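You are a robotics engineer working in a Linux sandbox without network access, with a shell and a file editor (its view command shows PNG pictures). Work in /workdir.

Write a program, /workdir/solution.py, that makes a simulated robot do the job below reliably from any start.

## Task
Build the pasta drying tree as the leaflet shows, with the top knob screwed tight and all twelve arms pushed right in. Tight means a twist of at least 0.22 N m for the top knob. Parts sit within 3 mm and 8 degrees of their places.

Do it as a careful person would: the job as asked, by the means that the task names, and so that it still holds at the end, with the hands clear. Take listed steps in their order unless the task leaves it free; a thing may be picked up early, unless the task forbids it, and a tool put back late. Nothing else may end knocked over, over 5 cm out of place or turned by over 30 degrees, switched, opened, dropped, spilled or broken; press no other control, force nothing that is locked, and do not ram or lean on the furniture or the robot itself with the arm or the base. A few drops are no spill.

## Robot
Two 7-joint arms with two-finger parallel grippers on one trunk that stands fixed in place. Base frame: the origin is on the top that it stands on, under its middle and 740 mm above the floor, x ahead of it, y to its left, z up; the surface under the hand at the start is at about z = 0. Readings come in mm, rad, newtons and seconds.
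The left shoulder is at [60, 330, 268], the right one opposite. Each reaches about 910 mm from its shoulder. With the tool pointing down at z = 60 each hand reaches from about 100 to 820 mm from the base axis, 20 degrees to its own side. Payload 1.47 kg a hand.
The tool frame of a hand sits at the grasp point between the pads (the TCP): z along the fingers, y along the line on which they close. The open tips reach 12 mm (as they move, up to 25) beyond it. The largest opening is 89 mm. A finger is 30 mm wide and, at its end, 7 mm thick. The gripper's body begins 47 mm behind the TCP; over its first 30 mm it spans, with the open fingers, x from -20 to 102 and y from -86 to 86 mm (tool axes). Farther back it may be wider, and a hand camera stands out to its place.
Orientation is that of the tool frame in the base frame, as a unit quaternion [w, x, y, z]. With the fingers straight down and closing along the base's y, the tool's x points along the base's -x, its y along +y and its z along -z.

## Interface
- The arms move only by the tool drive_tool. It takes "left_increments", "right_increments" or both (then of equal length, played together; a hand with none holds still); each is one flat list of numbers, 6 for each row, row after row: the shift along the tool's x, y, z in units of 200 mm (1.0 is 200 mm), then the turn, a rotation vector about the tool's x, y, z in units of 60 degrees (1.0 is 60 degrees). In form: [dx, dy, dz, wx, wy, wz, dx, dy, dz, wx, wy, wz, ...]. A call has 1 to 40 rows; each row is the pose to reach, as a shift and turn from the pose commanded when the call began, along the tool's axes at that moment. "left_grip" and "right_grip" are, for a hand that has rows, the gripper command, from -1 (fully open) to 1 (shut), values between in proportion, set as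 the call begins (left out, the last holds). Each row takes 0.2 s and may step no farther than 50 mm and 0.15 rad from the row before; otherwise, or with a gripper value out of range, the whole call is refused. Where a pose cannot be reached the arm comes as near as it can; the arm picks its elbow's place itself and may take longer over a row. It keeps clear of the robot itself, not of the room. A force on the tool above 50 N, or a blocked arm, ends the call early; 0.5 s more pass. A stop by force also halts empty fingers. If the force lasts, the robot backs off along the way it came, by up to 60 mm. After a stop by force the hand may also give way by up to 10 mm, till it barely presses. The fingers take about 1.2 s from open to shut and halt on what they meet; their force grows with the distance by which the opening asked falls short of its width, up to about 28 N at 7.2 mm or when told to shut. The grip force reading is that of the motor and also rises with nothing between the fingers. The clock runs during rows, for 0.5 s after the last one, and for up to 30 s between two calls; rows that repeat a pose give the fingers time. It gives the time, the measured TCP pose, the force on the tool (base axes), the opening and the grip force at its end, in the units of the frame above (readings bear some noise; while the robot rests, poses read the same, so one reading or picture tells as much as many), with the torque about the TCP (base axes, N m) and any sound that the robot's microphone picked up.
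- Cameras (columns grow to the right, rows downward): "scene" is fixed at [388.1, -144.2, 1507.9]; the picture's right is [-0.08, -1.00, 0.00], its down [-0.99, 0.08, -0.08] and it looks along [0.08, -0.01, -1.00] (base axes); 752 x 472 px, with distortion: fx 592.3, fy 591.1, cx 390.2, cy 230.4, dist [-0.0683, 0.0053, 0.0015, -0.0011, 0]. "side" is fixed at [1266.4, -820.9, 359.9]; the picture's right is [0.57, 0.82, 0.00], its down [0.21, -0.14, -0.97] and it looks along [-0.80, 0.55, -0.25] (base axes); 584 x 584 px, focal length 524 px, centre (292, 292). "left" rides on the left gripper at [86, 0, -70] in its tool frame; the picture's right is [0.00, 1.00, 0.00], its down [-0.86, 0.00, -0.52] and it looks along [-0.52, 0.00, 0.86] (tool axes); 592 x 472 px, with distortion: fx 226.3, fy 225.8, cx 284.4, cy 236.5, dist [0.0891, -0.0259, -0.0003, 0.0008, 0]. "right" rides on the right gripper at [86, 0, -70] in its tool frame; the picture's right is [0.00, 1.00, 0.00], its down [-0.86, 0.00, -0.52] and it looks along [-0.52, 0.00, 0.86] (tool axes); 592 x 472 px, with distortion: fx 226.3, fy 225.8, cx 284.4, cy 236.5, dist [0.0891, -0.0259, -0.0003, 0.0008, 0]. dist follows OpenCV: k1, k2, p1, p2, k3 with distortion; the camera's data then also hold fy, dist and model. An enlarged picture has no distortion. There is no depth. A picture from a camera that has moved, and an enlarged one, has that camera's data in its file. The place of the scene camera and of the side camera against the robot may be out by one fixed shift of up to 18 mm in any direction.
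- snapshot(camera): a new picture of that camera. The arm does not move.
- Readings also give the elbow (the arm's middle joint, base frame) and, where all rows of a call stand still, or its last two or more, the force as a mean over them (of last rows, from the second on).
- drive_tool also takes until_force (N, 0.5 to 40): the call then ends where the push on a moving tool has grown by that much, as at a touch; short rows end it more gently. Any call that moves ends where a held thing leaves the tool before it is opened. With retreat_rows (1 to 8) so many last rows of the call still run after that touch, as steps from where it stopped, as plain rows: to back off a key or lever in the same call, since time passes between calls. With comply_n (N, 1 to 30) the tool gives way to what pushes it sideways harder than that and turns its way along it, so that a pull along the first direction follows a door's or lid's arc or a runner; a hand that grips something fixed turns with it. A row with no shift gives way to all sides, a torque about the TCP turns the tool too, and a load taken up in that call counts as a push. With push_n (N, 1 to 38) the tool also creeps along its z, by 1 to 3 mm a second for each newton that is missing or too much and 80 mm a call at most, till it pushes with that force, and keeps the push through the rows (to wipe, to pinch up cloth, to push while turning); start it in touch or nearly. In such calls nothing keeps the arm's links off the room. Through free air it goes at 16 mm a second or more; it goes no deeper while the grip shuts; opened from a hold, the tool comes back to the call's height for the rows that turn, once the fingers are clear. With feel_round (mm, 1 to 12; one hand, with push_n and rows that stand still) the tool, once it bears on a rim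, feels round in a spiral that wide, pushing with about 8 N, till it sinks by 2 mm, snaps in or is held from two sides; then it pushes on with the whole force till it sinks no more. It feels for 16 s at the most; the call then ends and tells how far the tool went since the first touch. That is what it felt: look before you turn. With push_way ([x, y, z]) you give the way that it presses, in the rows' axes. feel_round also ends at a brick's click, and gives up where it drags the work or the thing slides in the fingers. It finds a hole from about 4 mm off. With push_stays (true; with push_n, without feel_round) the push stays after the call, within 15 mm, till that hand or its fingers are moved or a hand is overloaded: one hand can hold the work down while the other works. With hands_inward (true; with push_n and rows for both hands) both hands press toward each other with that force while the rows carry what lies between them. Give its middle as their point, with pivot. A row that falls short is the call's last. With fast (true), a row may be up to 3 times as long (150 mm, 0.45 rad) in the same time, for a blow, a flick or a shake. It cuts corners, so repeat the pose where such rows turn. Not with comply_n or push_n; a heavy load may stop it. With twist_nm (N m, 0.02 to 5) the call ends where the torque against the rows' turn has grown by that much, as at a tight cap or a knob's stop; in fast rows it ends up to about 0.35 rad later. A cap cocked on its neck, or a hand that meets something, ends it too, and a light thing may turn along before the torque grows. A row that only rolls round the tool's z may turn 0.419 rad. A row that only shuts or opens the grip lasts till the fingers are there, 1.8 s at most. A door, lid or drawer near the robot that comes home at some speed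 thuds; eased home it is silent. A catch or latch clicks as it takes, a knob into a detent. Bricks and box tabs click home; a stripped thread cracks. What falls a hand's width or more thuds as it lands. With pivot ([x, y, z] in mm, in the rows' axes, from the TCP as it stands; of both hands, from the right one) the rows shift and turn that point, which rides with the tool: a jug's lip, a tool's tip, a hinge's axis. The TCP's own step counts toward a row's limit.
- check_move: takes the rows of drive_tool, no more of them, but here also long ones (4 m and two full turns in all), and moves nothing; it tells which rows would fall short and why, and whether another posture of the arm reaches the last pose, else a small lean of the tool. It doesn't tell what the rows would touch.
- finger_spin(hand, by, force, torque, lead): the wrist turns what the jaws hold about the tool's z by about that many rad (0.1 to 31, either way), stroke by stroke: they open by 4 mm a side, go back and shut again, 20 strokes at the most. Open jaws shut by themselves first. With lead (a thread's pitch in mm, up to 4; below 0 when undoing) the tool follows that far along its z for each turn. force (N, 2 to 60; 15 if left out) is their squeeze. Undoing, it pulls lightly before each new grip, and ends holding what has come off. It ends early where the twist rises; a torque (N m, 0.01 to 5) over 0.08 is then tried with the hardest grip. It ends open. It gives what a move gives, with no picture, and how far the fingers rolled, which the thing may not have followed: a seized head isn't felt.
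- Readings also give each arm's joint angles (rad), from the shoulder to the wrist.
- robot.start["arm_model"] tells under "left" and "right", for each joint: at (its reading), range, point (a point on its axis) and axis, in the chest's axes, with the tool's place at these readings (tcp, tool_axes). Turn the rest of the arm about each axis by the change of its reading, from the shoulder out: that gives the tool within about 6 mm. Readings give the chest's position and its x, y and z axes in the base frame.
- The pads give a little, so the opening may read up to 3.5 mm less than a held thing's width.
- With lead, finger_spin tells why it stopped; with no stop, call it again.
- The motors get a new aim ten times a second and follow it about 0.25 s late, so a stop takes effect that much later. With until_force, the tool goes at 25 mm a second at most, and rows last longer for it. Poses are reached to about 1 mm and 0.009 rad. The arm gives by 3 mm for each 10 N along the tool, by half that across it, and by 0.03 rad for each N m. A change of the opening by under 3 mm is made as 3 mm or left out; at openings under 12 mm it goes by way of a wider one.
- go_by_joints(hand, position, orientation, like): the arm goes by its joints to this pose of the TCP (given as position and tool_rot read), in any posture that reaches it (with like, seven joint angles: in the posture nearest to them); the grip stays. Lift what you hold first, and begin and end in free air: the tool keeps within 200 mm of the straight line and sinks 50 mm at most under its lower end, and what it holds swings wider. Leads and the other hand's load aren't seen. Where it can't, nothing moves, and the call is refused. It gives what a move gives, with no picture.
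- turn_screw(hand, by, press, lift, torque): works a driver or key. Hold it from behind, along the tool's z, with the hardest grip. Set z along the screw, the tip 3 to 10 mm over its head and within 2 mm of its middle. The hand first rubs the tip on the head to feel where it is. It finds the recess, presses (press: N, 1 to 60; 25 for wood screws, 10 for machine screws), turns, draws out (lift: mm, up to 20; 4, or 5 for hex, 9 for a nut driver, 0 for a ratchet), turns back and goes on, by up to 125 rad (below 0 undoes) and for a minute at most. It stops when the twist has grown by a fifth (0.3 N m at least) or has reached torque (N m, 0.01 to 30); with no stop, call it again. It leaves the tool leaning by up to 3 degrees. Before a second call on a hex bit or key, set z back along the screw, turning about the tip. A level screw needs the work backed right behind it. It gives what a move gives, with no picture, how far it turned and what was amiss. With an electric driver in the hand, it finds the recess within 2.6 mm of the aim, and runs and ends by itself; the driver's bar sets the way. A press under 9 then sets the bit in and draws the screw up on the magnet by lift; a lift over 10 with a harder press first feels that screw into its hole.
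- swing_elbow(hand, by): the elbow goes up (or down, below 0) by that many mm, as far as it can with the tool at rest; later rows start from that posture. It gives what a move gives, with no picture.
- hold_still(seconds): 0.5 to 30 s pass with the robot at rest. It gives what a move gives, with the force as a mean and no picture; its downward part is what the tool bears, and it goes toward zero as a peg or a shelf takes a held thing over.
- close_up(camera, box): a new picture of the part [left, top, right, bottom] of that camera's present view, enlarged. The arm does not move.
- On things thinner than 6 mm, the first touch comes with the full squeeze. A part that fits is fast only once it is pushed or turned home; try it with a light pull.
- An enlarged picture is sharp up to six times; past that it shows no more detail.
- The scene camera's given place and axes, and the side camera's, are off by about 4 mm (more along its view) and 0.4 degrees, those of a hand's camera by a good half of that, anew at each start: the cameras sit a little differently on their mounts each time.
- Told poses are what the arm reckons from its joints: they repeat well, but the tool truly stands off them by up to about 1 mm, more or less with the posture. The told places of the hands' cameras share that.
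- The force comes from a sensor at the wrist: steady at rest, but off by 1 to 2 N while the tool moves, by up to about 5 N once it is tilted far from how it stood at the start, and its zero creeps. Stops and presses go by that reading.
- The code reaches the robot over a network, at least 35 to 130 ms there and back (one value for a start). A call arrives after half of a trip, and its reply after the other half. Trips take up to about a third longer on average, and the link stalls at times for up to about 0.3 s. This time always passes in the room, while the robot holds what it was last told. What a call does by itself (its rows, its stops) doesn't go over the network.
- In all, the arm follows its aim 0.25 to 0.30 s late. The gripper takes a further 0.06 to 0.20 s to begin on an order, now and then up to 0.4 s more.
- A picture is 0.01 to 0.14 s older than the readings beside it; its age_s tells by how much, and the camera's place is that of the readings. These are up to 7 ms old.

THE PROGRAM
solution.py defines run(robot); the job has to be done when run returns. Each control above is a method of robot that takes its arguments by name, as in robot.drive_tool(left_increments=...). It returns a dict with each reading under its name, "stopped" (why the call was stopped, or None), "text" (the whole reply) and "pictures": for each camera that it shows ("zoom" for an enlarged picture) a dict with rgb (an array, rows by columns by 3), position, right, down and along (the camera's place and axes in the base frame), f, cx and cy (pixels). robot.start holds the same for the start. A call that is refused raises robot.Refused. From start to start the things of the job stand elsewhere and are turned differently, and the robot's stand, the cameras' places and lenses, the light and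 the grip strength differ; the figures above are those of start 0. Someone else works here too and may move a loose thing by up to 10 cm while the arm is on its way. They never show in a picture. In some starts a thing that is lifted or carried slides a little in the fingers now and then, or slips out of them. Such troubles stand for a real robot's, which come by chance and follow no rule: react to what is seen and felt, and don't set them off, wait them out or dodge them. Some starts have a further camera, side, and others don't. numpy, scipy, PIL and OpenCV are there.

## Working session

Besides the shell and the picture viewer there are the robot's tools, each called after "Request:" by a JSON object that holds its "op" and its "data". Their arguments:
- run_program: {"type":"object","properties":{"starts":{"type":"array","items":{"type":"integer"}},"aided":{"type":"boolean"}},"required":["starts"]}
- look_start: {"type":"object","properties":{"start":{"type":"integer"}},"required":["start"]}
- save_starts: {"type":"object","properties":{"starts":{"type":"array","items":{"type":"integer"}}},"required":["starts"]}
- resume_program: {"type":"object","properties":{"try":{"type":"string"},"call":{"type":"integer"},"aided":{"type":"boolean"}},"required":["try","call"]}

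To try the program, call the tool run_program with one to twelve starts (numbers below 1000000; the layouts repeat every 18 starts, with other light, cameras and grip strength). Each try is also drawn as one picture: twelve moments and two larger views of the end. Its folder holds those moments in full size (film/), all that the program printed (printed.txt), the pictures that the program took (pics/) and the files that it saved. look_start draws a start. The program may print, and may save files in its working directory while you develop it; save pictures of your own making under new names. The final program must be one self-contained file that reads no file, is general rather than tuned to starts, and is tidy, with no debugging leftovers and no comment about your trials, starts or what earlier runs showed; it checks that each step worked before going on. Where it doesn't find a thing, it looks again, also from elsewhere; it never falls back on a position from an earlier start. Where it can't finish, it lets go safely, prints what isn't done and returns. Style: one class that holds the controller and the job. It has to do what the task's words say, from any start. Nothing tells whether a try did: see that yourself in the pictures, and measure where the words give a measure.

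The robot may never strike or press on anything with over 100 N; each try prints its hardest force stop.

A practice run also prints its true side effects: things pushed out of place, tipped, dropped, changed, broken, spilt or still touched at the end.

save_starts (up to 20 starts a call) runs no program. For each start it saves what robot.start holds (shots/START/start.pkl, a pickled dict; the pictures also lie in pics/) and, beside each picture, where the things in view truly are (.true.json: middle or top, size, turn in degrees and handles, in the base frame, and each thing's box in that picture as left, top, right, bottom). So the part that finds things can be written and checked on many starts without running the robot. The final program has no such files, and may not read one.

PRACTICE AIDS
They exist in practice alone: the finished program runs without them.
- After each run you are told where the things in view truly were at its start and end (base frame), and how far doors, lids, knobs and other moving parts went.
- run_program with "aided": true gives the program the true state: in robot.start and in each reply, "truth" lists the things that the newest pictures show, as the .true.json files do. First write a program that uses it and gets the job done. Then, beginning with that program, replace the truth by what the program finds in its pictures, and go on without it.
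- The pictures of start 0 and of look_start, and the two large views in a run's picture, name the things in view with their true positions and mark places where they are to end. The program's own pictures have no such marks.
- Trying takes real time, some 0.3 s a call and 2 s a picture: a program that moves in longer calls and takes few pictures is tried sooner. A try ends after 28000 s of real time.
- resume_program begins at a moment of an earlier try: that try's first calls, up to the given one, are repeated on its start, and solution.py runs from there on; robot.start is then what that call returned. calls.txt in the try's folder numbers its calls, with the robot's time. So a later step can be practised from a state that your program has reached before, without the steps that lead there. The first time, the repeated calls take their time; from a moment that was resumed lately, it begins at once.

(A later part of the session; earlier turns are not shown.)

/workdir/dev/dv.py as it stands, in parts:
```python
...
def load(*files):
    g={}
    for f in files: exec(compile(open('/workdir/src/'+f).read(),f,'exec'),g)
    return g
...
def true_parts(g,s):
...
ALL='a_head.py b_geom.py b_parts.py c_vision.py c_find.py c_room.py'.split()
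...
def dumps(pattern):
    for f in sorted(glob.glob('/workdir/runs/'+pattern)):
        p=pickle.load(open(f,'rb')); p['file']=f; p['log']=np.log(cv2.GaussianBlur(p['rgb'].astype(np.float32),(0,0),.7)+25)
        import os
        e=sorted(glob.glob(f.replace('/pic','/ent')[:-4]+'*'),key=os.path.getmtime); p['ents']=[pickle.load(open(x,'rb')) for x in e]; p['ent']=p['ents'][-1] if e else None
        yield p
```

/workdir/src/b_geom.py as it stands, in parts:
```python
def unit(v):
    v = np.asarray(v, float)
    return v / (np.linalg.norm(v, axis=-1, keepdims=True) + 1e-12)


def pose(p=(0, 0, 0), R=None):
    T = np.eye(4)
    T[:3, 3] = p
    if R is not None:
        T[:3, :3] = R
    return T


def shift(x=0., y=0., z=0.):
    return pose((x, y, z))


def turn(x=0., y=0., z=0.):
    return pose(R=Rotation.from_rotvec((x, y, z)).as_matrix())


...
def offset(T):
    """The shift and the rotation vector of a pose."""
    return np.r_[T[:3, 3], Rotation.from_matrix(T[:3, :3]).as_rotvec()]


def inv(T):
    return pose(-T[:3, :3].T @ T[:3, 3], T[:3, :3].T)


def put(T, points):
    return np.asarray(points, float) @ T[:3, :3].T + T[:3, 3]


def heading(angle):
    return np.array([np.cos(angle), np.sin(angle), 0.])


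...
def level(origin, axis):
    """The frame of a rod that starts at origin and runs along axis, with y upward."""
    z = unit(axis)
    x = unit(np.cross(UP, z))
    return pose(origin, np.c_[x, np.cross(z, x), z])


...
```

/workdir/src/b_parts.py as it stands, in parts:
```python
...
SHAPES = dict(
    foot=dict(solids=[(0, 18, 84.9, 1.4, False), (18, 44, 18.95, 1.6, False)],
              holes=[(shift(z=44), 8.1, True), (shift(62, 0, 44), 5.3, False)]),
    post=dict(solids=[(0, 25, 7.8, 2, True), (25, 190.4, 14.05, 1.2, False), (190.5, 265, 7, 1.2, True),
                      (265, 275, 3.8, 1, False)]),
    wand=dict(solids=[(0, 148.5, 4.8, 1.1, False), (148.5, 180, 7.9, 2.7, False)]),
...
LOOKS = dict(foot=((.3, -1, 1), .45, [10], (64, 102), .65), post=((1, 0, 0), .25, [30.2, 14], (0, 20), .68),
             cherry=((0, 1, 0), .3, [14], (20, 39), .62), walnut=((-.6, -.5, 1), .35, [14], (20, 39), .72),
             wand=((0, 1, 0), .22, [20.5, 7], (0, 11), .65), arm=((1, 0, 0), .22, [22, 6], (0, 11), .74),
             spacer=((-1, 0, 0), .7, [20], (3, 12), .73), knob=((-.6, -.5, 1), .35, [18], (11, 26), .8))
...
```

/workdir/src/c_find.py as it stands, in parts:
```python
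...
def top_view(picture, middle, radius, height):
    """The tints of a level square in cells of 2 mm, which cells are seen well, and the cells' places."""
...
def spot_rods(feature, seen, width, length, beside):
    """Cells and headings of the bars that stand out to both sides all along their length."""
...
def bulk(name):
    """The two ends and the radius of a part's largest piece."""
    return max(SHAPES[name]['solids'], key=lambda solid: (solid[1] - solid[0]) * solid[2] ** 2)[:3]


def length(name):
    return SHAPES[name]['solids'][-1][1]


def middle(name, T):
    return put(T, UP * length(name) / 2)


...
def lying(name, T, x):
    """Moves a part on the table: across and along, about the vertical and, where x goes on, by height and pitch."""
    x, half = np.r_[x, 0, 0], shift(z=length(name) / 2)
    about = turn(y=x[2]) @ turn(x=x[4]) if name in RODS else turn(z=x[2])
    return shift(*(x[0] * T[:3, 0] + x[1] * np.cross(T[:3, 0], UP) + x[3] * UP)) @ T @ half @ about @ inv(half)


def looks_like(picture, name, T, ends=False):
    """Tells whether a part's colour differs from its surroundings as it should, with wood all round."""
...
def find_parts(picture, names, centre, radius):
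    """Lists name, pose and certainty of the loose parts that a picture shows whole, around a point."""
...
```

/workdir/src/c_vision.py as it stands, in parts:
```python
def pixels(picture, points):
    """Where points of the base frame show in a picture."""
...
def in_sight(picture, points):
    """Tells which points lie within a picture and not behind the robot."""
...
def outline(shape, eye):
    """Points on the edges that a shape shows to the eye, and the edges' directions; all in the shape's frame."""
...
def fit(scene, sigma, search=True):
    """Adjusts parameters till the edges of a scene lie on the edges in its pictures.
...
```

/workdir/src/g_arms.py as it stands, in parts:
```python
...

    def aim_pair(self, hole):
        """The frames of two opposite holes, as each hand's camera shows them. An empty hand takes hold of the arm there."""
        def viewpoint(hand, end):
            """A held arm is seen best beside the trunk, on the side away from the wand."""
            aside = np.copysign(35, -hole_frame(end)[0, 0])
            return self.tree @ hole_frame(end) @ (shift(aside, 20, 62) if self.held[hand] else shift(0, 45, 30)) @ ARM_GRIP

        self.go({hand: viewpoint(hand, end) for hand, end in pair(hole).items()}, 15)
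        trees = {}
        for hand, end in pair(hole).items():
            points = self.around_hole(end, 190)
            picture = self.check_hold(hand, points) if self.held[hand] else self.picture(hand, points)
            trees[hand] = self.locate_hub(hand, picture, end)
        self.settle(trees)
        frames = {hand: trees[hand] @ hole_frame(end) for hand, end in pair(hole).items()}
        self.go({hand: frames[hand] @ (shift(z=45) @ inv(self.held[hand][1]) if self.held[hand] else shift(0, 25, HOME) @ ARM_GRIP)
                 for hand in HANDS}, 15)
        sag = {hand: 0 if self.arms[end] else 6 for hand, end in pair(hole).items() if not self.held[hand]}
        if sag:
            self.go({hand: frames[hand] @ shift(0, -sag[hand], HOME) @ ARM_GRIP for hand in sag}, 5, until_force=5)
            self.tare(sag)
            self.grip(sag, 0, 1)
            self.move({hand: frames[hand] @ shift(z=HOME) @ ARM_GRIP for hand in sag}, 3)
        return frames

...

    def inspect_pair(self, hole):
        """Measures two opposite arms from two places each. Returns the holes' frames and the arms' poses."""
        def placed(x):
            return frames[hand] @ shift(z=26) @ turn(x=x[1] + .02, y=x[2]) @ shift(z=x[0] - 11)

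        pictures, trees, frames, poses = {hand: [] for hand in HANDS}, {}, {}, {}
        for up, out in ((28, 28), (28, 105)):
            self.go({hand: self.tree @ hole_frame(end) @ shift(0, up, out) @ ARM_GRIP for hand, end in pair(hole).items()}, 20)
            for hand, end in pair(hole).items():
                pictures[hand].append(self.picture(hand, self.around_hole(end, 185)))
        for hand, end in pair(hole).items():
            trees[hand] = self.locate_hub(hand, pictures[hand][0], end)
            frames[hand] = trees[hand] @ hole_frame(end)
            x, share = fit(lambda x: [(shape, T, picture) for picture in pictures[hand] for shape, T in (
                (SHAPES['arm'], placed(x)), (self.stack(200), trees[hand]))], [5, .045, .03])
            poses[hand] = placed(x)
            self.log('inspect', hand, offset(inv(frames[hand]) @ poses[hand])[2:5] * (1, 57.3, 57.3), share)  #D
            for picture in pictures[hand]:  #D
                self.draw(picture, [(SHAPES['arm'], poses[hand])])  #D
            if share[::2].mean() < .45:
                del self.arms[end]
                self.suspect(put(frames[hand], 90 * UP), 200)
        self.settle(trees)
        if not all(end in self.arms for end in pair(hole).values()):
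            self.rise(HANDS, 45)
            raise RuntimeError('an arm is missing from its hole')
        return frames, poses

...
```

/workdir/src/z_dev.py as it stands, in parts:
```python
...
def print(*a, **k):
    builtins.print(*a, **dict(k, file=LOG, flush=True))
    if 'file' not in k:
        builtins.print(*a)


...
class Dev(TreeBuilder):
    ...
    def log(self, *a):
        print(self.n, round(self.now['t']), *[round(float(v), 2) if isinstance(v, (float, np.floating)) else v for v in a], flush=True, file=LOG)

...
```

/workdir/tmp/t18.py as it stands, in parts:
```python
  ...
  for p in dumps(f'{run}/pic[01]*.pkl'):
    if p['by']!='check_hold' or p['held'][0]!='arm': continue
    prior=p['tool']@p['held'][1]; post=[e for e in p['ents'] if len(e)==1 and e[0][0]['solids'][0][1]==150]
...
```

```bash
cd /workdir; cat dev/dv.py; for s in 54 55 56 66 70; do echo "=== $s"; grep -h "Could not\|Not done" runs/027_start$s/log.txt | uniq -c | cut -c1-150; grep -h " loose " runs/027_start$s/log.txt | sed "s/('arm', \[[^]]*\], [0-9.]*), //g" | cut -c1-300; done; ls shots | tr '\n' ' '
```

```text
"""offline helpers"""
import sys,pickle,glob,json,time
import numpy as np, cv2
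np.set_printoptions(precision=2,suppress=True,linewidth=220)
def load(*files):
    g={}
    for f in files: exec(compile(open('/workdir/src/'+f).read(),f,'exec'),g)
    return g
def truth(s):
    T={}
    for f in glob.glob(f'/workdir/shots/{s%18}/pics/*.true.json'):
        for t in json.load(open(f))['things']: T[(t['name'],tuple(t['centre']))]=t
    return list(T.values())
def pictures(g,s,kind=None):
    """survey pictures of run 013 with calibrated mounts"""
    from types import SimpleNamespace as NS
    G=NS(**g); D=pickle.load(open(f'/workdir/runs/013_start{s}/survey.pkl','rb')); out=[]; M={}
    fb=np.array([(x,sd*51,z,9) for x in(-6,6) for sd in(1,-1) for z in range(-22,14,6)]+[(0,sd*y,z,r) for sd in(1,-1) for y,z,r in((58,-32,20),(70,-48,22))],float)
    for d in D:
        p=d['p']; p['log']=np.log(cv2.GaussianBlur(p['rgb'].astype(np.float32),(0,0),.7)+25); h=d['h']
        if h not in M:
            q=dict(p,eye=G.CAMERA,blockers=np.zeros((0,4))); x,_=G.fit(lambda x:[(G.FINGERS,G.shift(*x),q)],[2,2,2]); M[h]=G.shift(*-x)@G.CAMERA
        u,_,v=np.linalg.svd(np.c_[p['right'],p['down'],p['along']]); p['told']=G.pose(p['position'],u@v)
        p['eye']=d['T']@M[h]; B=[np.c_[G.put(d['T'],fb[:,:3]),fb[:,3]]]
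        for k in G.HANDS:
            t=G.ARM_BALLS*[1,1,G.MIRROR[k][0],1,1]
            t=t[t[:,0]<7] if k==h else np.vstack([t,[(7,0,50,-15,30),(7,0,-50,-15,30)]])
            P,R=G.link_frames(k,d['q'][k]); l=t[:,0].astype(int); B.append(np.c_[P[0,l]+np.einsum('kij,kj->ki',R[0,l],t[:,1:4]),t[:,4]])
        B+=[np.linspace(m[[0,1,2,6]],m[3:],n) for m,n in zip(G.MAST,(2,4,14,5))]
        p['blockers']=np.vstack(B); p['kind']=d['kind']; p['h']=h
        if kind in(None,d['kind']): out.append(p)
    return out
def true_parts(g,s):
    from types import SimpleNamespace as NS
    G=NS(**g); out=[]
    for t in truth(s):
        n=t['name']; c=np.array(t['centre']); a=t['yaw']*G.DEG
        if 'arm' in n: u=G.heading(a); out.append(('arm',G.level(c-75*u,u)))
        elif 'post' in n or 'wand' in n: u=G.heading(a+np.pi/2); out.append((n.split()[1],G.level(c-t['size'][2]/2*u,u)))
        else: out.append(('foot' if 'foot' in n else 'spacer' if 'spacer' in n else n.split()[0],G.shift(c[0],c[1],0)@G.turn(z=a-(30*G.DEG if 'foot' in n else 0))))
    return out
STARTS=[18,19,20,21,22,23,24,25,26,27,28,35]
ALL='a_head.py b_geom.py b_parts.py c_vision.py c_find.py c_room.py'.split()
def builder(ck):
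    """an offline builder from a checkpoint"""
    from types import SimpleNamespace as NS
    g={}; src=''.join(open(f'/workdir/src/{n}.py').read() for n in 'a_head b_geom b_parts c_vision c_find c_room d_robot e_see f_job g_arms h_main'.split())
    exec(compile(src,'all','exec'),g)
    D=pickle.load(open(ck,'rb')); b=g['TreeBuilder'](NS(start=D['now'])); b.__dict__.update(D)
    b.cloud=np.float64(b.cloud)
    for k in ('known','bare','unseen'):
        a=getattr(b,k); a=a*2 if k=='bare' and a.dtype==bool else a; setattr(b,k,np.pad(a,[(0,n-m) for n,m in zip(g['MAP_SHAPE'],a.shape)]))
    if len(b.cloud): b.update_map()
    b.log=lambda *a: print(*a); b.draw=lambda *a: None
    return b,NS(**g)
def dumps(pattern):
    for f in sorted(glob.glob('/workdir/runs/'+pattern)):
        p=pickle.load(open(f,'rb')); p['file']=f; p['log']=np.log(cv2.GaussianBlur(p['rgb'].astype(np.float32),(0,0),.7)+25)
        import os
        e=sorted(glob.glob(f.replace('/pic','/ent')[:-4]+'*'),key=os.path.getmtime); p['ents']=[pickle.load(open(x,'rb')) for x in e]; p['ent']=p['ents'][-1] if e else None
        yield p
=== 54
      1 Could not fit the cherry: the right hand did not get hold of the cherry
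      7 Could not fit the knob: the right hand found no way
      1 Not done: fit the knob; screw the knob tight; push in 12 arms
53 80 loose [('cherry', [613.0, -289.0, 14.0], 0.76), ('foot', [408.0, -213.0, 22.0], 0.95), ('knob', [62.0, -174.0, 15.0], 0.97), ('post', [559.0, -62.0, 30.0], 0.91), ('spacer', [134.0, -224.0, 10.0], 0.84), ('walnut', [512.0, -436.0, 14.0], 0.98)]
=== 55
      1 Could not push in 12 arms: an arm did not go into its hole
      1 Could not push in 10 arms: the right hand did not get hold of the arm
      6 Could not push in 10 arms: the hands found no way to the tree
      1 Not done: push in 10 arms
57 88 loose [('cherry', [125.0, -448.0, 14.0], 0.74), ('foot', [228.0, -216.0, 22.0], 0.94), ('knob', [116.0, 28.0, 15.0], 0.99), ('spacer', [316.0, -43.0, 10.0], 1.0), ('walnut', [214.0, -655.0, 14.0], 0.97), ('wand', [359.0, -314.0, 20.0], 0.78)]
=== 56
      7 Could not fit the spacer: the spacer is nowhere to be seen
      1 Not done: fit the spacer; fit the walnut; fit the knob; screw the knob tight; push in 12 arms
55 82 loose [('cherry', [255.0, -416.0, 14.0], 0.83), ('foot', [8.0, -162.0, 22.0], 0.95), ('knob', [-174.0, -42.0, 15.0], 0.99), ('post', [270.0, -190.0, 30.0], 0.88), ('walnut', [49.0, -590.0, 14.0], 0.99), ('wand', [208.0, -182.0, 20.0], 0.93)]
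=== 66
      7 Could not fit the wand: the wand is out of reach
      1 Not done: fit the wand; fit the cherry; fit the spacer; fit the walnut; fit the knob; screw the knob tight; push in 12 arms
53 76 loose [('cherry', [524.0, -379.0, 14.0], 0.87), ('foot', [352.0, -303.0, 22.0], 0.99), ('knob', [317.0, -67.0, 15.0], 0.96), ('post', [551.0, -93.0, 30.0], 0.84), ('spacer', [402.0, -65.0, 10.0], 0.84), ('walnut', [584.0, -522.0, 14.0], 1.0)]
=== 70
      1 Could not fit the wand: the wand is nowhere to be seen
      1 Could not fit the wand: the wand is not where it was
      1 Could not fit the cherry: the cherry is not in the right hand as it should be
      7 Could not push in 10 arms: the hands found no way to the tree
      1 Not done: push in 10 arms
48 66 loose [('cherry', [534.0, -235.0, 14.0], 0.78), ('foot', [329.0, -281.0, 22.0], 0.97), ('knob', [132.0, -148.0, 15.0], 0.96), ('post', [489.0, -54.0, 30.0], 0.9), ('spacer', [66.0, -92.0, 10.0], 0.79), ('walnut', [500.0, -347.0, 14.0], 0.98)]
0 1 10 11 12 13 14 15 16 17 2 3 4 5 6 7 8 9 
```

```bash
cd /workdir; cat > tmp/t19.py <<'E'
import sys; sys.path.insert(0,'dev')
from dv import *
from types import SimpleNamespace as NS
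g=load(*ALL); G=NS(**g)
for s in (54,55,56,59,61,63,64,66,70,71):
    parts=true_parts(g,s); k=0
    for p in dumps(f'027_start{s}/pic00*.pkl'):
        if p['by']!='glance' or p['tree'] is not None: continue
        eye=p['eye'][:3,3]
        for n,T in parts:
            if n not in('wand','post'): continue
            m=G.middle(n,T); pts=G.put(T,np.linspace(-8,G.length(n)+8,12)[:,None]*G.UP)
            vis=G.in_sight(p,pts).mean(); steep=-G.unit(m-eye)[2]
            if vis<.7: continue
            f=G.find_parts(p,[n],m*(1,1,0),200); ok=[round(x[2],2) for x in f if np.linalg.norm(G.middle(n,x[1])[:2]-m[:2])<15]
            # best fit from the truth
            res=[]
            for S in (T,T@G.shift(z=G.length(n))@G.turn(y=np.pi)):
                for z in G.LOOKS[n][2]:
                    S2=S.copy(); S2[2,3]=z
                    x,sh=G.fit(lambda x:[(G.SHAPES[n],G.lying(n,S2,x),p)],[2.2,7,.04]); L=G.lying(n,S2,x); res.append((round(sh[0],2),z,bool(G.looks_like(p,n,L)),bool(G.looks_like(p,n,L,True))))
            print(s,p['n'],n,m.round(),'vis',round(vis,2),'steep',round(steep,2),'found',ok,max(res))
E
time python3 tmp/t19.py 2>&1 | sed 's/np.float64//g'
```

```text
54 16 post [556. -63.  30.] vis 1.0 steep 0.92 found [(0.96)] ((0.96), 30.2, True, True)
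54 16 wand [ 536. -115.   21.] vis 1.0 steep 0.95 found [] ((0.8), 20.5, True, True)
55 16 post [ 413. -304.   30.] vis 0.83 steep 0.92 found [] ((0.74), 14, True, True)
55 16 wand [ 359. -318.   21.] vis 0.92 steep 0.93 found [(0.77), (0.81)] ((0.8), 7, True, True)
55 21 wand [ 359. -318.   21.] vis 0.75 steep 0.87 found [] ((0.87), 20.5, False, False)
56 22 post [ 266. -191.   30.] vis 1.0 steep 0.94 found [(0.86)] ((0.85), 30.2, True, True)
56 22 wand [ 211. -185.   21.] vis 1.0 steep 0.96 found [(0.95)] ((0.95), 20.5, True, True)
56 36 wand [ 211. -185.   21.] vis 0.75 steep 0.81 found [] ((0.7), 20.5, True, True)
56 50 post [ 266. -191.   30.] vis 1.0 steep 0.86 found [(0.82)] ((0.83), 30.2, True, True)
56 50 wand [ 211. -185.   21.] vis 1.0 steep 0.89 found [(0.76), (0.76)] ((0.67), 20.5, True, True)
56 55 post [ 266. -191.   30.] vis 1.0 steep 0.96 found [(0.9)] ((0.9), 30.2, True, True)
56 55 wand [ 211. -185.   21.] vis 1.0 steep 0.95 found [(0.69)] ((0.69), 7, True, True)
59 16 post [539. -73.  30.] vis 1.0 steep 0.94 found [(0.83)] ((0.83), 30.2, True, True)
59 16 wand [ 514. -123.   21.] vis 1.0 steep 0.96 found [(0.7)] ((0.77), 7, False, False)
61 16 post [ 422. -102.   30.] vis 1.0 steep 0.93 found [(0.83)] ((0.83), 30.2, True, True)
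61 16 wand [ 389. -146.   21.] vis 1.0 steep 0.95 found [(0.9)] ((0.89), 20.5, True, True)
61 24 post [ 422. -102.   30.] vis 1.0 steep 0.92 found [(0.74)] ((0.75), 14, True, True)
61 24 wand [ 389. -146.   21.] vis 1.0 steep 0.92 found [(0.94)] ((0.94), 20.5, True, True)
63 22 post [344. -23.  30.] vis 1.0 steep 0.95 found [(0.77)] ((0.79), 30.2, True, True)
63 22 wand [290. -34.  21.] vis 1.0 steep 0.97 found [(0.8)] ((0.81), 7, True, True)
64 15 post [506. -84.  30.] vis 0.92 steep 0.89 found [] ((0.81), 14, True, True)
64 15 wand [ 474. -131.   21.] vis 1.0 steep 0.91 found [(0.86)] ((0.85), 7, True, True)
66 17 post [551. -92.  30.] vis 1.0 steep 0.95 found [(0.87)] ((0.87), 30.2, True, True)
66 17 wand [ 521. -139.   21.] vis 1.0 steep 0.97 found [] ((0.78), 20.5, True, True)
70 15 post [492. -56.  30.] vis 1.0 steep 0.92 found [(0.93)] ((0.93), 30.2, True, True)
70 15 wand [ 462. -103.   21.] vis 1.0 steep 0.95 found [(0.81)] ((0.81), 20.5, True, True)
71 15 post [438. -64.  30.] vis 0.83 steep 0.89 found [] ((0.94), 14, True, True)
71 15 wand [ 424. -118.   21.] vis 1.0 steep 0.92 found [(0.92)] ((0.86), 20.5, True, True)
71 30 post [438. -64.  30.] vis 0.83 steep 0.77 found [] ((0.77), 14, True, True)
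71 30 wand [ 424. -118.   21.] vis 0.83 steep 0.77 found [] ((0.89), 20.5, True, True)
real	0m17.421s
user	0m33.693s
sys	0m0.380s
```

```bash
cd /workdir; cat > tmp/t20.py <<'E'
import sys; sys.path.insert(0,'dev')
from dv import *
from types import SimpleNamespace as NS
g=load(*ALL); G=NS(**g); ims=[]
for s,k in ((54,16),(66,17),(70,15),(59,16)):
    T=[T for n,T in true_parts(g,s) if n=='wand'][0]; m=G.middle('wand',T)
    p=next(dumps(f'027_start{s}/pic{k:04d}.pkl')); eye=p['eye'][:3,3]
    tints,seen,places=G.top_view(p,m,120,20.)
    w,c,hs,radii,least=G.LOOKS['wand']; low,high,size=G.bulk('wand')
    f=np.float32(tints@w)/c
    for cell,a in G.spot_rods(f,seen,2*size,high-low,radii[1]):
        out=[]
        for h in hs:
            at=eye+(places[cell]-eye)*(eye[2]-h)/(eye[2]-20)
            for way in (1,-1):
                guess=G.level(at,way*G.heading(a))@G.shift(z=-(low+high)/2)
                x,sh=G.fit(lambda x:[(G.SHAPES['wand'],G.lying('wand',guess,x),p)],[2.2,7,.04]); L=G.lying('wand',guess,x)
                out.append((int(G.looks_like(p,'wand',guess)),round(float(sh[0]),2),int(G.looks_like(p,'wand',L,True)),(G.middle('wand',L)-m)[:2].round().tolist()))
        print(s,(places[cell]-m).round(),out)
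    print([(n,G.middle(n,T).round(),round(sh,2)) for n,T,sh in G.find_parts(p,list(G.LOOKS),m*(1,1,0),150)])
    u=G.pixels(p,m).astype(int); im=p['rgb'][max(u[1]-110,0):u[1]+110,max(u[0]-110,0):u[0]+110,::-1]; ims.append(cv2.resize(im,(440,440)))
cv2.imwrite('tmp/o.png',np.hstack(ims))
E
python3 tmp/t20.py; grep -n "wand" runs/027_start70/log.txt | cut -c1-220 | head
```

```text
54 [14. -8. -1.] [(1, 0.8, 1, [3.0, 1.0]), (1, 0.76, 0, [27.0, -20.0]), (1, 0.77, 1, [5.0, 4.0]), (1, 0.82, 0, [29.0, -16.0])]
54 [-78.  68.  -1.] [(0, 0.43, 0, [-102.0, 87.0]), (0, 0.45, 0, [-77.0, 65.0]), (0, 0.57, 0, [-103.0, 92.0]), (0, 0.49, 0, [-84.0, 76.0])]
54 [ 84. -66.  -1.] [(0, 0.55, 0, [82.0, -65.0]), (0, 0.66, 0, [90.0, -73.0]), (0, 0.54, 0, [83.0, -62.0]), (0, 0.57, 0, [93.0, -71.0])]
[('foot', array([ 408., -213.,   22.]), np.float64(0.91)), ('post', array([559., -62.,  30.]), np.float64(0.96))]
66 [  8. -12.  -1.] [(1, 0.78, 1, [-1.0, -0.0]), (1, 0.78, 0, [18.0, -25.0]), (1, 0.77, 1, [1.0, 1.0]), (1, 0.86, 0, [21.0, -24.0])]
66 [-8.  8. -1.] [(1, 0.72, 0, [-22.0, 25.0]), (1, 0.68, 1, [-2.0, -0.0]), (1, 0.72, 0, [-21.0, 29.0]), (1, 0.69, 1, [-1.0, 4.0])]
66 [-68.  84.  -1.] [(0, 0.42, 0, [-85.0, 103.0]), (0, 0.64, 0, [-65.0, 80.0]), (0, 0.49, 0, [-85.0, 107.0]), (0, 0.64, 0, [-64.0, 83.0])]
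66 [ 70. -88.  -1.] [(0, 0.64, 0, [64.0, -80.0]), (0, 0.61, 0, [74.0, -92.0]), (0, 0.63, 0, [66.0, -78.0]), (0, 0.51, 0, [83.0, -105.0])]
[('post', array([551., -93.,  30.]), np.float64(0.87)), ('spacer', array([402., -65.,  10.]), np.float64(0.86))]
70 [ 0. -2. -1.] [(1, 0.81, 1, [-3.0, 1.0]), (1, 0.8, 0, [17.0, -24.0]), (1, 0.81, 1, [-2.0, 5.0]), (1, 0.8, 0, [18.0, -21.0])]
70 [-72.  88.  -1.] [(0, 0.6, 0, [-85.0, 106.0]), (0, 0.61, 0, [-64.0, 83.0]), (0, 0.63, 0, [-84.0, 114.0]), (0, 0.65, 0, [-65.0, 89.0])]
70 [ 110. -116.   -1.] [(0, 0.47, 0, [97.0, -114.0]), (0, 0.4, 0, [144.0, -117.0]), (0, 0.41, 0, [103.0, -112.0]), (0, 0.4, 0, [127.0, -115.0])]
70 [ 66. -96.  -1.] [(0, 0.59, 0, [56.0, -80.0]), (0, 0.54, 0, [66.0, -99.0]), (0, 0.54, 0, [53.0, -71.0]), (0, 0.57, 0, [69.0, -98.0])]
[('post', array([489., -54.,  30.]), np.float64(0.94)), ('post', array([ 480., -112.,   30.]), np.float64(0.69)), ('cherry', array([ 534., -235.,   14.]), np.float64(0.77)), ('spacer', array([426., -79.,  10.]), np.float64(0.75))]
59 [ 6. -8. -1.] [(1, 0.7, 1, [-1.0, -1.0]), (1, 0.62, 0, [21.0, -23.0]), (1, 0.67, 1, [1.0, 2.0]), (1, 0.66, 0, [23.0, -21.0])]
59 [-74.  72.  -1.] [(0, 0.28, 0, [-93.0, 90.0]), (0, 0.36, 0, [-74.0, 70.0]), (0, 0.27, 0, [-96.0, 97.0]), (0, 0.44, 0, [-75.0, 73.0])]
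59 [ 76. -84.  -1.] [(0, 0.44, 0, [75.0, -86.0]), (0, 0.36, 0, [99.0, -109.0]), (0, 0.44, 0, [76.0, -83.0]), (0, 0.29, 0, [101.0, -108.0])]
[('post', array([538., -74.,  30.]), np.float64(0.83)), ('cherry', array([ 553., -269.,   14.]), np.float64(0.77)), ('wand', array([ 513., -124.,   20.]), np.float64(0.7)), ('spacer', array([ 416., -237.,   10.]), np.float64(1.0))]
30:73 107 == fit the wand cpu 33 real 243
49:Could not fit the wand: the wand is nowhere to be seen
50:138 201 == fit the wand cpu 62 real 392
64:178 258   found [('cherry', 0.93), ('walnut', 0.98), ('wand', 0.76), ('arm', 1.0), ('arm', 1.0), ('arm', 1.0), ('arm', 0.97), ('arm', 0.96), ('arm', 0.97), ('arm', 0.91), ('arm', 0.77)]
65:178 258 fetch wand [('right', 2.6)]
66:184 271 measure wand [439.64 -76.69  18.88] [128.44  -2.9 ] [0.63, 0.62, 0.67, 0.58, 0.77] (0.77, 18.9, -2.9) False
67:Could not fit the wand: the wand is not where it was
68:184 271 == fit the wand cpu 84 real 498
70:191 278   found [('cherry', 0.97), ('walnut', 0.82), ('wand', 0.78), ('arm', 0.89), ('arm', 0.91), ('arm', 1.0), ('arm', 0.95), ('arm', 0.95), ('arm', 0.93), ('arm', 0.95), ('arm', 1.0), ('arm', 0.94), ('arm', 0.84), 
76:208 303   found [('cherry', 0.97), ('walnut', 0.81), ('wand', 0.81), ('arm', 0.95), ('arm', 0.95), ('arm', 0.78), ('spacer', 0.91), ('knob', 0.91), ('knob', 0.87)]
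```

View /workdir/tmp/o.png

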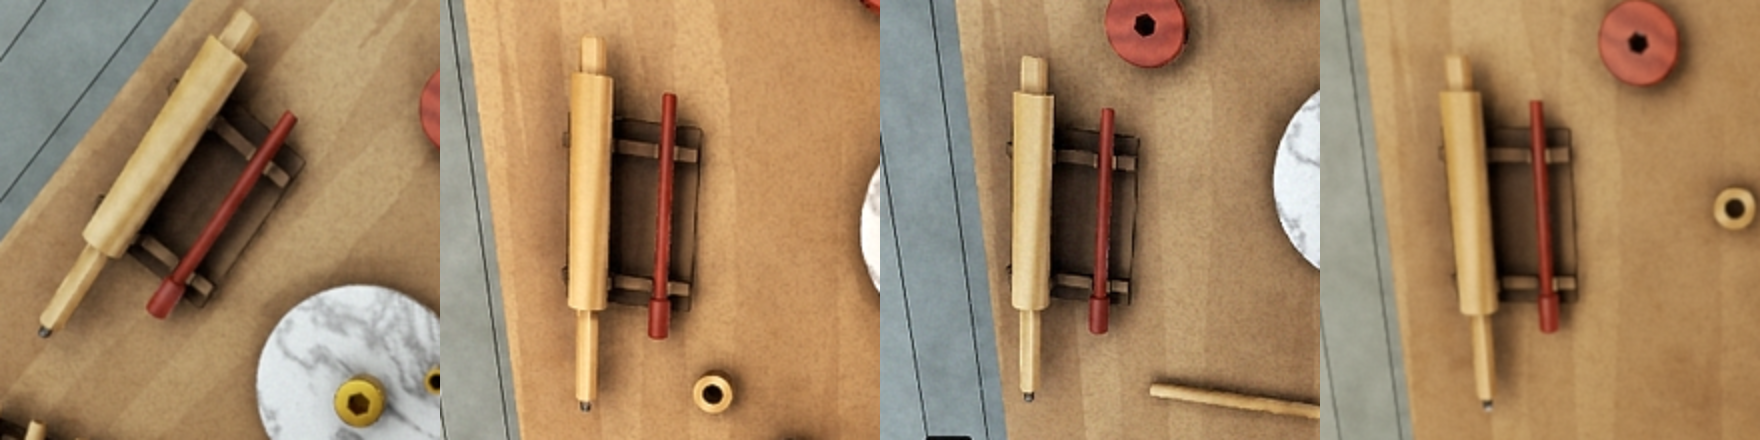

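```bash
cd /workdir; cat > tmp/t21.py <<'E'
import sys; sys.path.insert(0,'dev')
from dv import *
from types import SimpleNamespace as NS
g=load(*ALL); G=NS(**g); ims=[]
T=G.shift(-118,-41,0); m=G.middle('spacer',T)
for p in dumps(f'027_start56/pic*.pkl'):
    if p['by']!='glance': continue
    eye=p['eye'][:3,3]; u=G.pixels(p,m).astype(int)
    if not (60<u[0]<p['rgb'].shape[1]-60 and 60<u[1]<p['rgb'].shape[0]-60): continue
    around=G.outline(G.SHAPES['spacer'],G.put(G.inv(T),eye))[0]
    x,sh=G.fit(lambda x:[(G.SHAPES['spacer'],G.lying('spacer',T,x),p)],[5,5,.3])
    print(p['n'],p['hand'],eye.round(),round(G.in_sight(p,G.put(T,around)).mean(),2),round(-G.unit(m-eye)[2],2),sh,G.looks_like(p,'spacer',G.lying('spacer',T,x)),[round(f[2],2) for f in G.find_parts(p,['spacer'],m*(1,1,0),100)])
    im=p['rgb'][u[1]-60:u[1]+60,u[0]-60:u[0]+60,::-1]; ims.append(cv2.resize(im,(200,200)))
ims=ims[:16]; ims+=[ims[0]*0]*(16-len(ims))
cv2.imwrite('tmp/o.png',np.vstack([np.hstack(ims[:8]),np.hstack(ims[8:])]))
E
python3 tmp/t21.py; grep "glance" runs/027_start56/log.txt | awk '{printf "%s %s %s %s %s | ", $4,$5,$6,$7,$8}' | cut -c1-1500
```

```text
22 right [140. -27. 601.] 0.57 0.92 [0.9] True []
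36 left [ -2. 138. 562.] 0.0 0.93 [0.] False []
50 left [-40. -28. 602.] 0.81 0.99 [1.] True []
176 left [-31.  -8. 602.] 0.41 0.99 [1.] False []
199 right [ 60. -82. 562.] 0.84 0.95 [0.88] True []
244 left [-33. -10. 601.] 0.47 0.99 [0.53] False []
263 left [ -2.  62. 562.] 0.0 0.96 [0.] False []
280 left [ -2.  -9. 602.] 0.53 0.98 [0.97] True []
306 right [-15. -77. 560.] 0.9 0.98 [0.83] True []
322 right [ 32.  -3. 602.] 0.47 0.97 [0.91] True []
352 right [ 12. -13. 602.] 0.61 0.98 [0.91] True []
371 right [-16. -70. 562.] 0.88 0.98 [0.85] True []
382 right [ 42. -12. 601.] 0.58 0.96 [0.88] True []
407 right [  57. -370.  602.] 0.0 0.85 [0.] False []
413 right [ 21. -23. 602.] 0.67 0.97 [0.91] True []
433 right [-25. -69. 561.] 0.89 0.98 [0.85] True []
453 right [ 142. -124.  601.] 0.94 0.91 [0.82] True []
472 right [ 11.  -3. 601.] 0.44 0.97 [0.93] False []
491 right [ 29. -76. 561.] 0.84 0.96 [0.8] True []
496 right [ 71. -43. 600.] 0.68 0.95 [0.84] True []
513 right [ -8. -71. 561.] 0.86 0.98 [0.81] True []
543 right [101. -73. 601.] 0.81 0.94 [0.91] True []
561 right [ 39. -76. 562.] 0.83 0.96 [0.83] True []
567 right [112. -92. 602.] 0.84 0.93 [0.87] True []
579 right [-48. -42. 562.] 0.85 0.99 [0.99] True []
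[ 150. -620. 0.] right | [140. -30. 0.] right 0.81 | [210. 540. 0.] left 1.65 | [-120. 80. 0.] left 2.42 | [-130. 750. 0.] left 1.22 | [-40. -30. 0.] left 1.76 | [ 320. -340. 0.] right | [-10. 380. 0.] left 1.97 | [ 0. -820. 0.] right | [-160. -350. 0.] right 0.87 | [-30. -10. 0.] left 1.76 | [280. 320. 0.] left 0.78 | [290. 940. 0.] left 2.3 | [-50. -10. 0.] right 2.32 | [ 80. -400. 0.] right | [ 10. 400. 0.] left | [-180. 940. 0.] left 3.07 | [-140. -880. 0.] right 1.03 | [-30. -10. 0.] left 1.6 | [ 100. -390. 0.] right | [100. 370. 0.] left 1.16 | [-110. -10. 0.] left 1.74 | [360. 670. 0.] left 0.79 | [ 120. -370. 0.] right | [ 0. -10. 0.] left | [-160. 940. 0.] left 3.15 | [ 30. 380. 0.] left | [ 340. -830. 0.] right | [-130. -10. 0.] right 3.31 | [ 70. -370. 0.] right | [30. 0. 0.] right 0.52 | [-170. -890. 0.] right 1.67 | [330. 940. 0.] left 1.43 | [ 70. 370. 0.] left | [ 10. -10. 0.] right | [ 60. -370. 0.] right | [-170. 940. 0.] left 2.86 | [-130. 0. 0.] right 2.14 | [370. 640. 0.] left 0.16 | [ 40. -10. 0.] right | [ 60. 390. 0.] left | [ 60. -370. 0.] right | [ 20. -20. 0.] right | [ 360. -850. 0.] right | [ 90. -330. 0.] right | [-140. 0. 0.] right 2.01 | [-180. -880. 0.] right 2.25 | [ 70. 380. 0.] left | [ 140. -120. 0.] right | [-160. 940. 0.] left 2.83 | [330. 940. 0.] left 1.22 | [10. 0. 0.] right 0.16 | [ 40. -380. 0.] right | [ 70. 390. 0.] left | [-80. 0. 0.] right 1.85 | [ 70. -40. 0.] right | [ 50. -380. 0.] right | [ 60. 390. 0.] left | [-120. 0. 0.] r
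```

View /workdir/tmp/o.png

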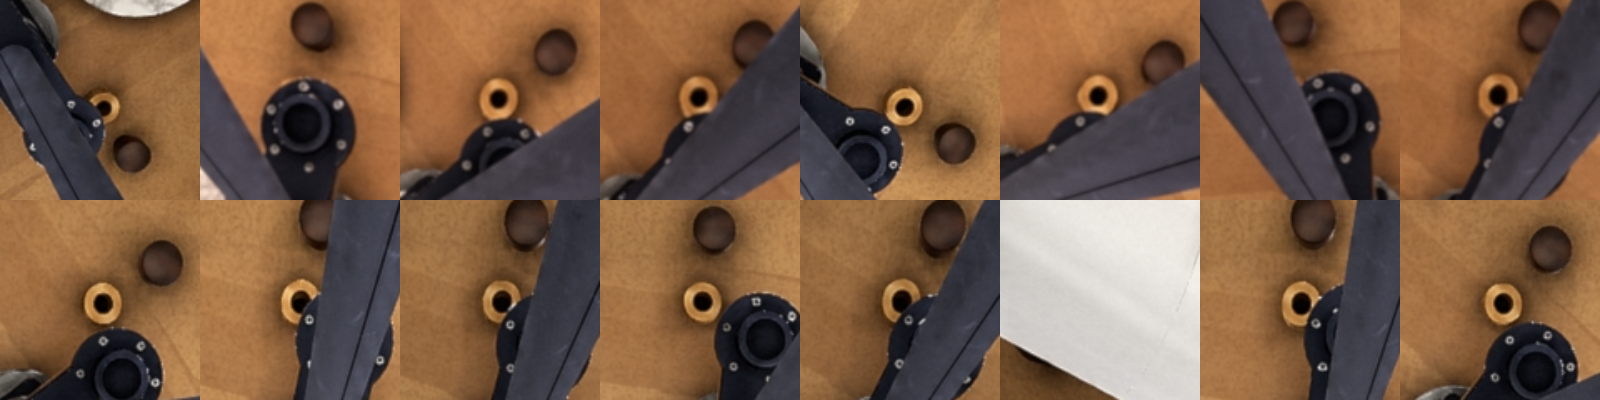

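```bash
cd /workdir; cat > tmp/t22.py <<'E'
import sys; sys.path.insert(0,'dev')
from dv import *
from types import SimpleNamespace as NS
g=load(*ALL); G=NS(**g)
for s in (54,55,56,59,61,63,64,66,70,71):
    cal={l.split()[3]:l.split('[')[1].split(']')[0] for l in open(f'runs/027_start{s}/log.txt') if 'calibrate' in l}
    E={}
    for p in dumps(f'027_start{s}/pic*.pkl'):
        u,_,v=np.linalg.svd(np.c_[p['right'],p['down'],p['along']]); told=G.pose(p['position'],u@v)
        E.setdefault((p['hand'],'told'),[]).append(G.offset(G.inv(G.CAMERA)@G.inv(p['tool'])@told)*np.repeat([1,57.3],3))
        if p['by'] not in('check_hold','aim_pair','inspect_pair') or 'knob' not in p['fitted'] or not p['ents']: continue
        t=[t for t in p['truth'] if 'walnut' in t['name']]
        e=[x for x in p['ents'] if len(x[0][0].get('solids',()))>1]
        if not t or not e: continue
        T=e[0][0][1]; est=G.put(T,(0,0,271)); err=est-np.array(t[0]['centre'])
        E.setdefault((p['hand'],'hub'),[]).append(np.r_[err@p['tool'][:3,:3],err[2]])
    for h in G.HANDS:
        print(s,h,'cal',cal[h],'told',np.mean(E.get((h,'told'),[[0]]),0).round(2),'hub err(tool axes, z)',np.median(E.get((h,'hub'),[[0]]),0).round(1),len(E.get((h,'hub'),[])))
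E
python3 tmp/t22.py; grep -h calibrate runs/02[0-7]*/log.txt | awk '{print}' | sed 's/.*calibrate//' | sort -u | cut -c1-60 | tr '\n' ';'
```

```text
54 left cal -1.26 -0.75  0.54 told [-0.04  0.59 -0.14  0.19  0.03 -0.  ] hub err(tool axes, z) [0.] 0
54 right cal  2.68  1.79 -1.54 told [ 0.22  0.46 -0.69  0.11  0.02  0.01] hub err(tool axes, z) [0.] 0
55 left cal 1.82 0.53 0.25 told [-0.03  0.55 -0.16  0.12  0.   -0.05] hub err(tool axes, z) [ 0.4 -0.6  0.2  0. ] 3
55 right cal -1.47 -0.69 -1.1  told [ 0.16  0.58 -0.56  0.16  0.02 -0.06] hub err(tool axes, z) [ 0.2  0.4  0.5 -0.2] 5
56 left cal -0.37 -1.82  1.76 told [-0.21  0.29 -0.12  0.12  0.05 -0.07] hub err(tool axes, z) [0.] 0
56 right cal 0.57 2.97 1.63 told [-0.    0.67 -0.5   0.14  0.06 -0.07] hub err(tool axes, z) [0.] 0
59 left cal -2.   -1.49 -0.43 told [-0.13  0.31 -0.11  0.1  -0.07  0.03] hub err(tool axes, z) [ 0.2 -1.   0.5 -0.1] 5
59 right cal -3.83  0.26  3.17 told [-0.46  0.39 -0.62  0.15  0.05  0.04] hub err(tool axes, z) [-0.6  0.4  0.3 -0.6] 30
61 left cal  1.01  0.94 -2.62 told [-0.24  0.67 -0.1   0.09 -0.   -0.03] hub err(tool axes, z) [0.] 0
61 right cal 0.88 1.93 3.62 told [ 0.08  1.06 -0.39  0.15 -0.02 -0.02] hub err(tool axes, z) [0.] 0
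63 left cal 1.49 2.   1.99 told [ 0.01  0.4  -0.15  0.14 -0.02 -0.05] hub err(tool axes, z) [-0.8 -0.7  0.1 -0.5] 8
63 right cal -0.8  -0.98  6.29 told [-0.2   0.3  -0.47  0.14  0.07 -0.05] hub err(tool axes, z) [ 0.6  0.5  0.8 -0.3] 14
64 left cal -0.26 -0.59 -0.1  told [-0.04  0.6  -0.11  0.14  0.02  0.07] hub err(tool axes, z) [ 0.1 -2.   0.5 -0.3] 1
64 right cal  2.82  0.27 -1.66 told [ 0.23  0.55 -0.6   0.09 -0.03  0.07] hub err(tool axes, z) [ 0.3  1.4  0.5 -0.2] 3
66 left cal  2.1  -0.81 -2.46 told [ 0.    0.44 -0.24  0.11  0.04  0.  ] hub err(tool axes, z) [0.] 0
66 right cal  1.12  2.2  -0.62 told [-0.22  0.14 -0.74  0.19 -0.01 -0.04] hub err(tool axes, z) [0.] 0
70 left cal  0.33  0.31 -5.41 told [-0.2   0.5  -0.09  0.15 -0.01  0.08] hub err(tool axes, z) [ 0.7 -0.4  0.5 -0.1] 1
70 right cal  0.62 -0.25  2.11 told [-0.11  0.63 -0.39  0.13 -0.    0.1 ] hub err(tool axes, z) [-0.3  0.5  0.1 -0.2] 3
71 left cal -0.44 -0.69  1.27 told [-0.12  0.33 -0.07  0.14 -0.03  0.07] hub err(tool axes, z) [ 0.2 -0.8  0.3 -0.2] 8
71 right cal  3.05 -0.45 -1.63 told [-0.28  0.43 -0.51  0.12  0.02  0.07] hub err(tool axes, z) [-0.1  0.5  0.2 -0.2] 18
 left [ 0.33  0.31 -5.41] [1.]; left [ 0.62  0.1  -1.23] [1.]; left [ 0.88 -2.1   0.27] [1.]; left [ 1.01  0.94 -2.62] [1.]; left [ 2.1  -0.81 -2.46] [0.95]; left [-0.26 -0.59 -0.1 ] [0.99]; left [-0.37 -1.82  1.76] [1.]; left [-0.44 -0.69  1.27] [1.]; left [-1.26 -0.75  0.54] [1.]; left [-2.   -1.49 -0.43] [1.]; left [1.49 2.   1.99] [1.]; left [1.82 0.53 0.25] [1.]; right [ 0.28  2.14 -4.69] [1.]; right [ 0.62 -0.25  2.11] [1.]; right [ 1.12  2.2  -0.62] [1.]; right [ 2.68  1.79 -1.54] [1.]; right [ 2.82  0.27 -1.66] [0.97]; right [ 3.05 -0.45 -1.63] [1.]; right [-0.38  1.45  1.61] [1.]; right [-0.8  -0.98  6.29] [1.]; right [-1.47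 -0.69 -1.1 ] [1.]; right [-3.83  0.26  3.17] [1.]; right [0.57 2.97 1.63] [1.]; right [0.88 1.93 3.62] [0.99];
```

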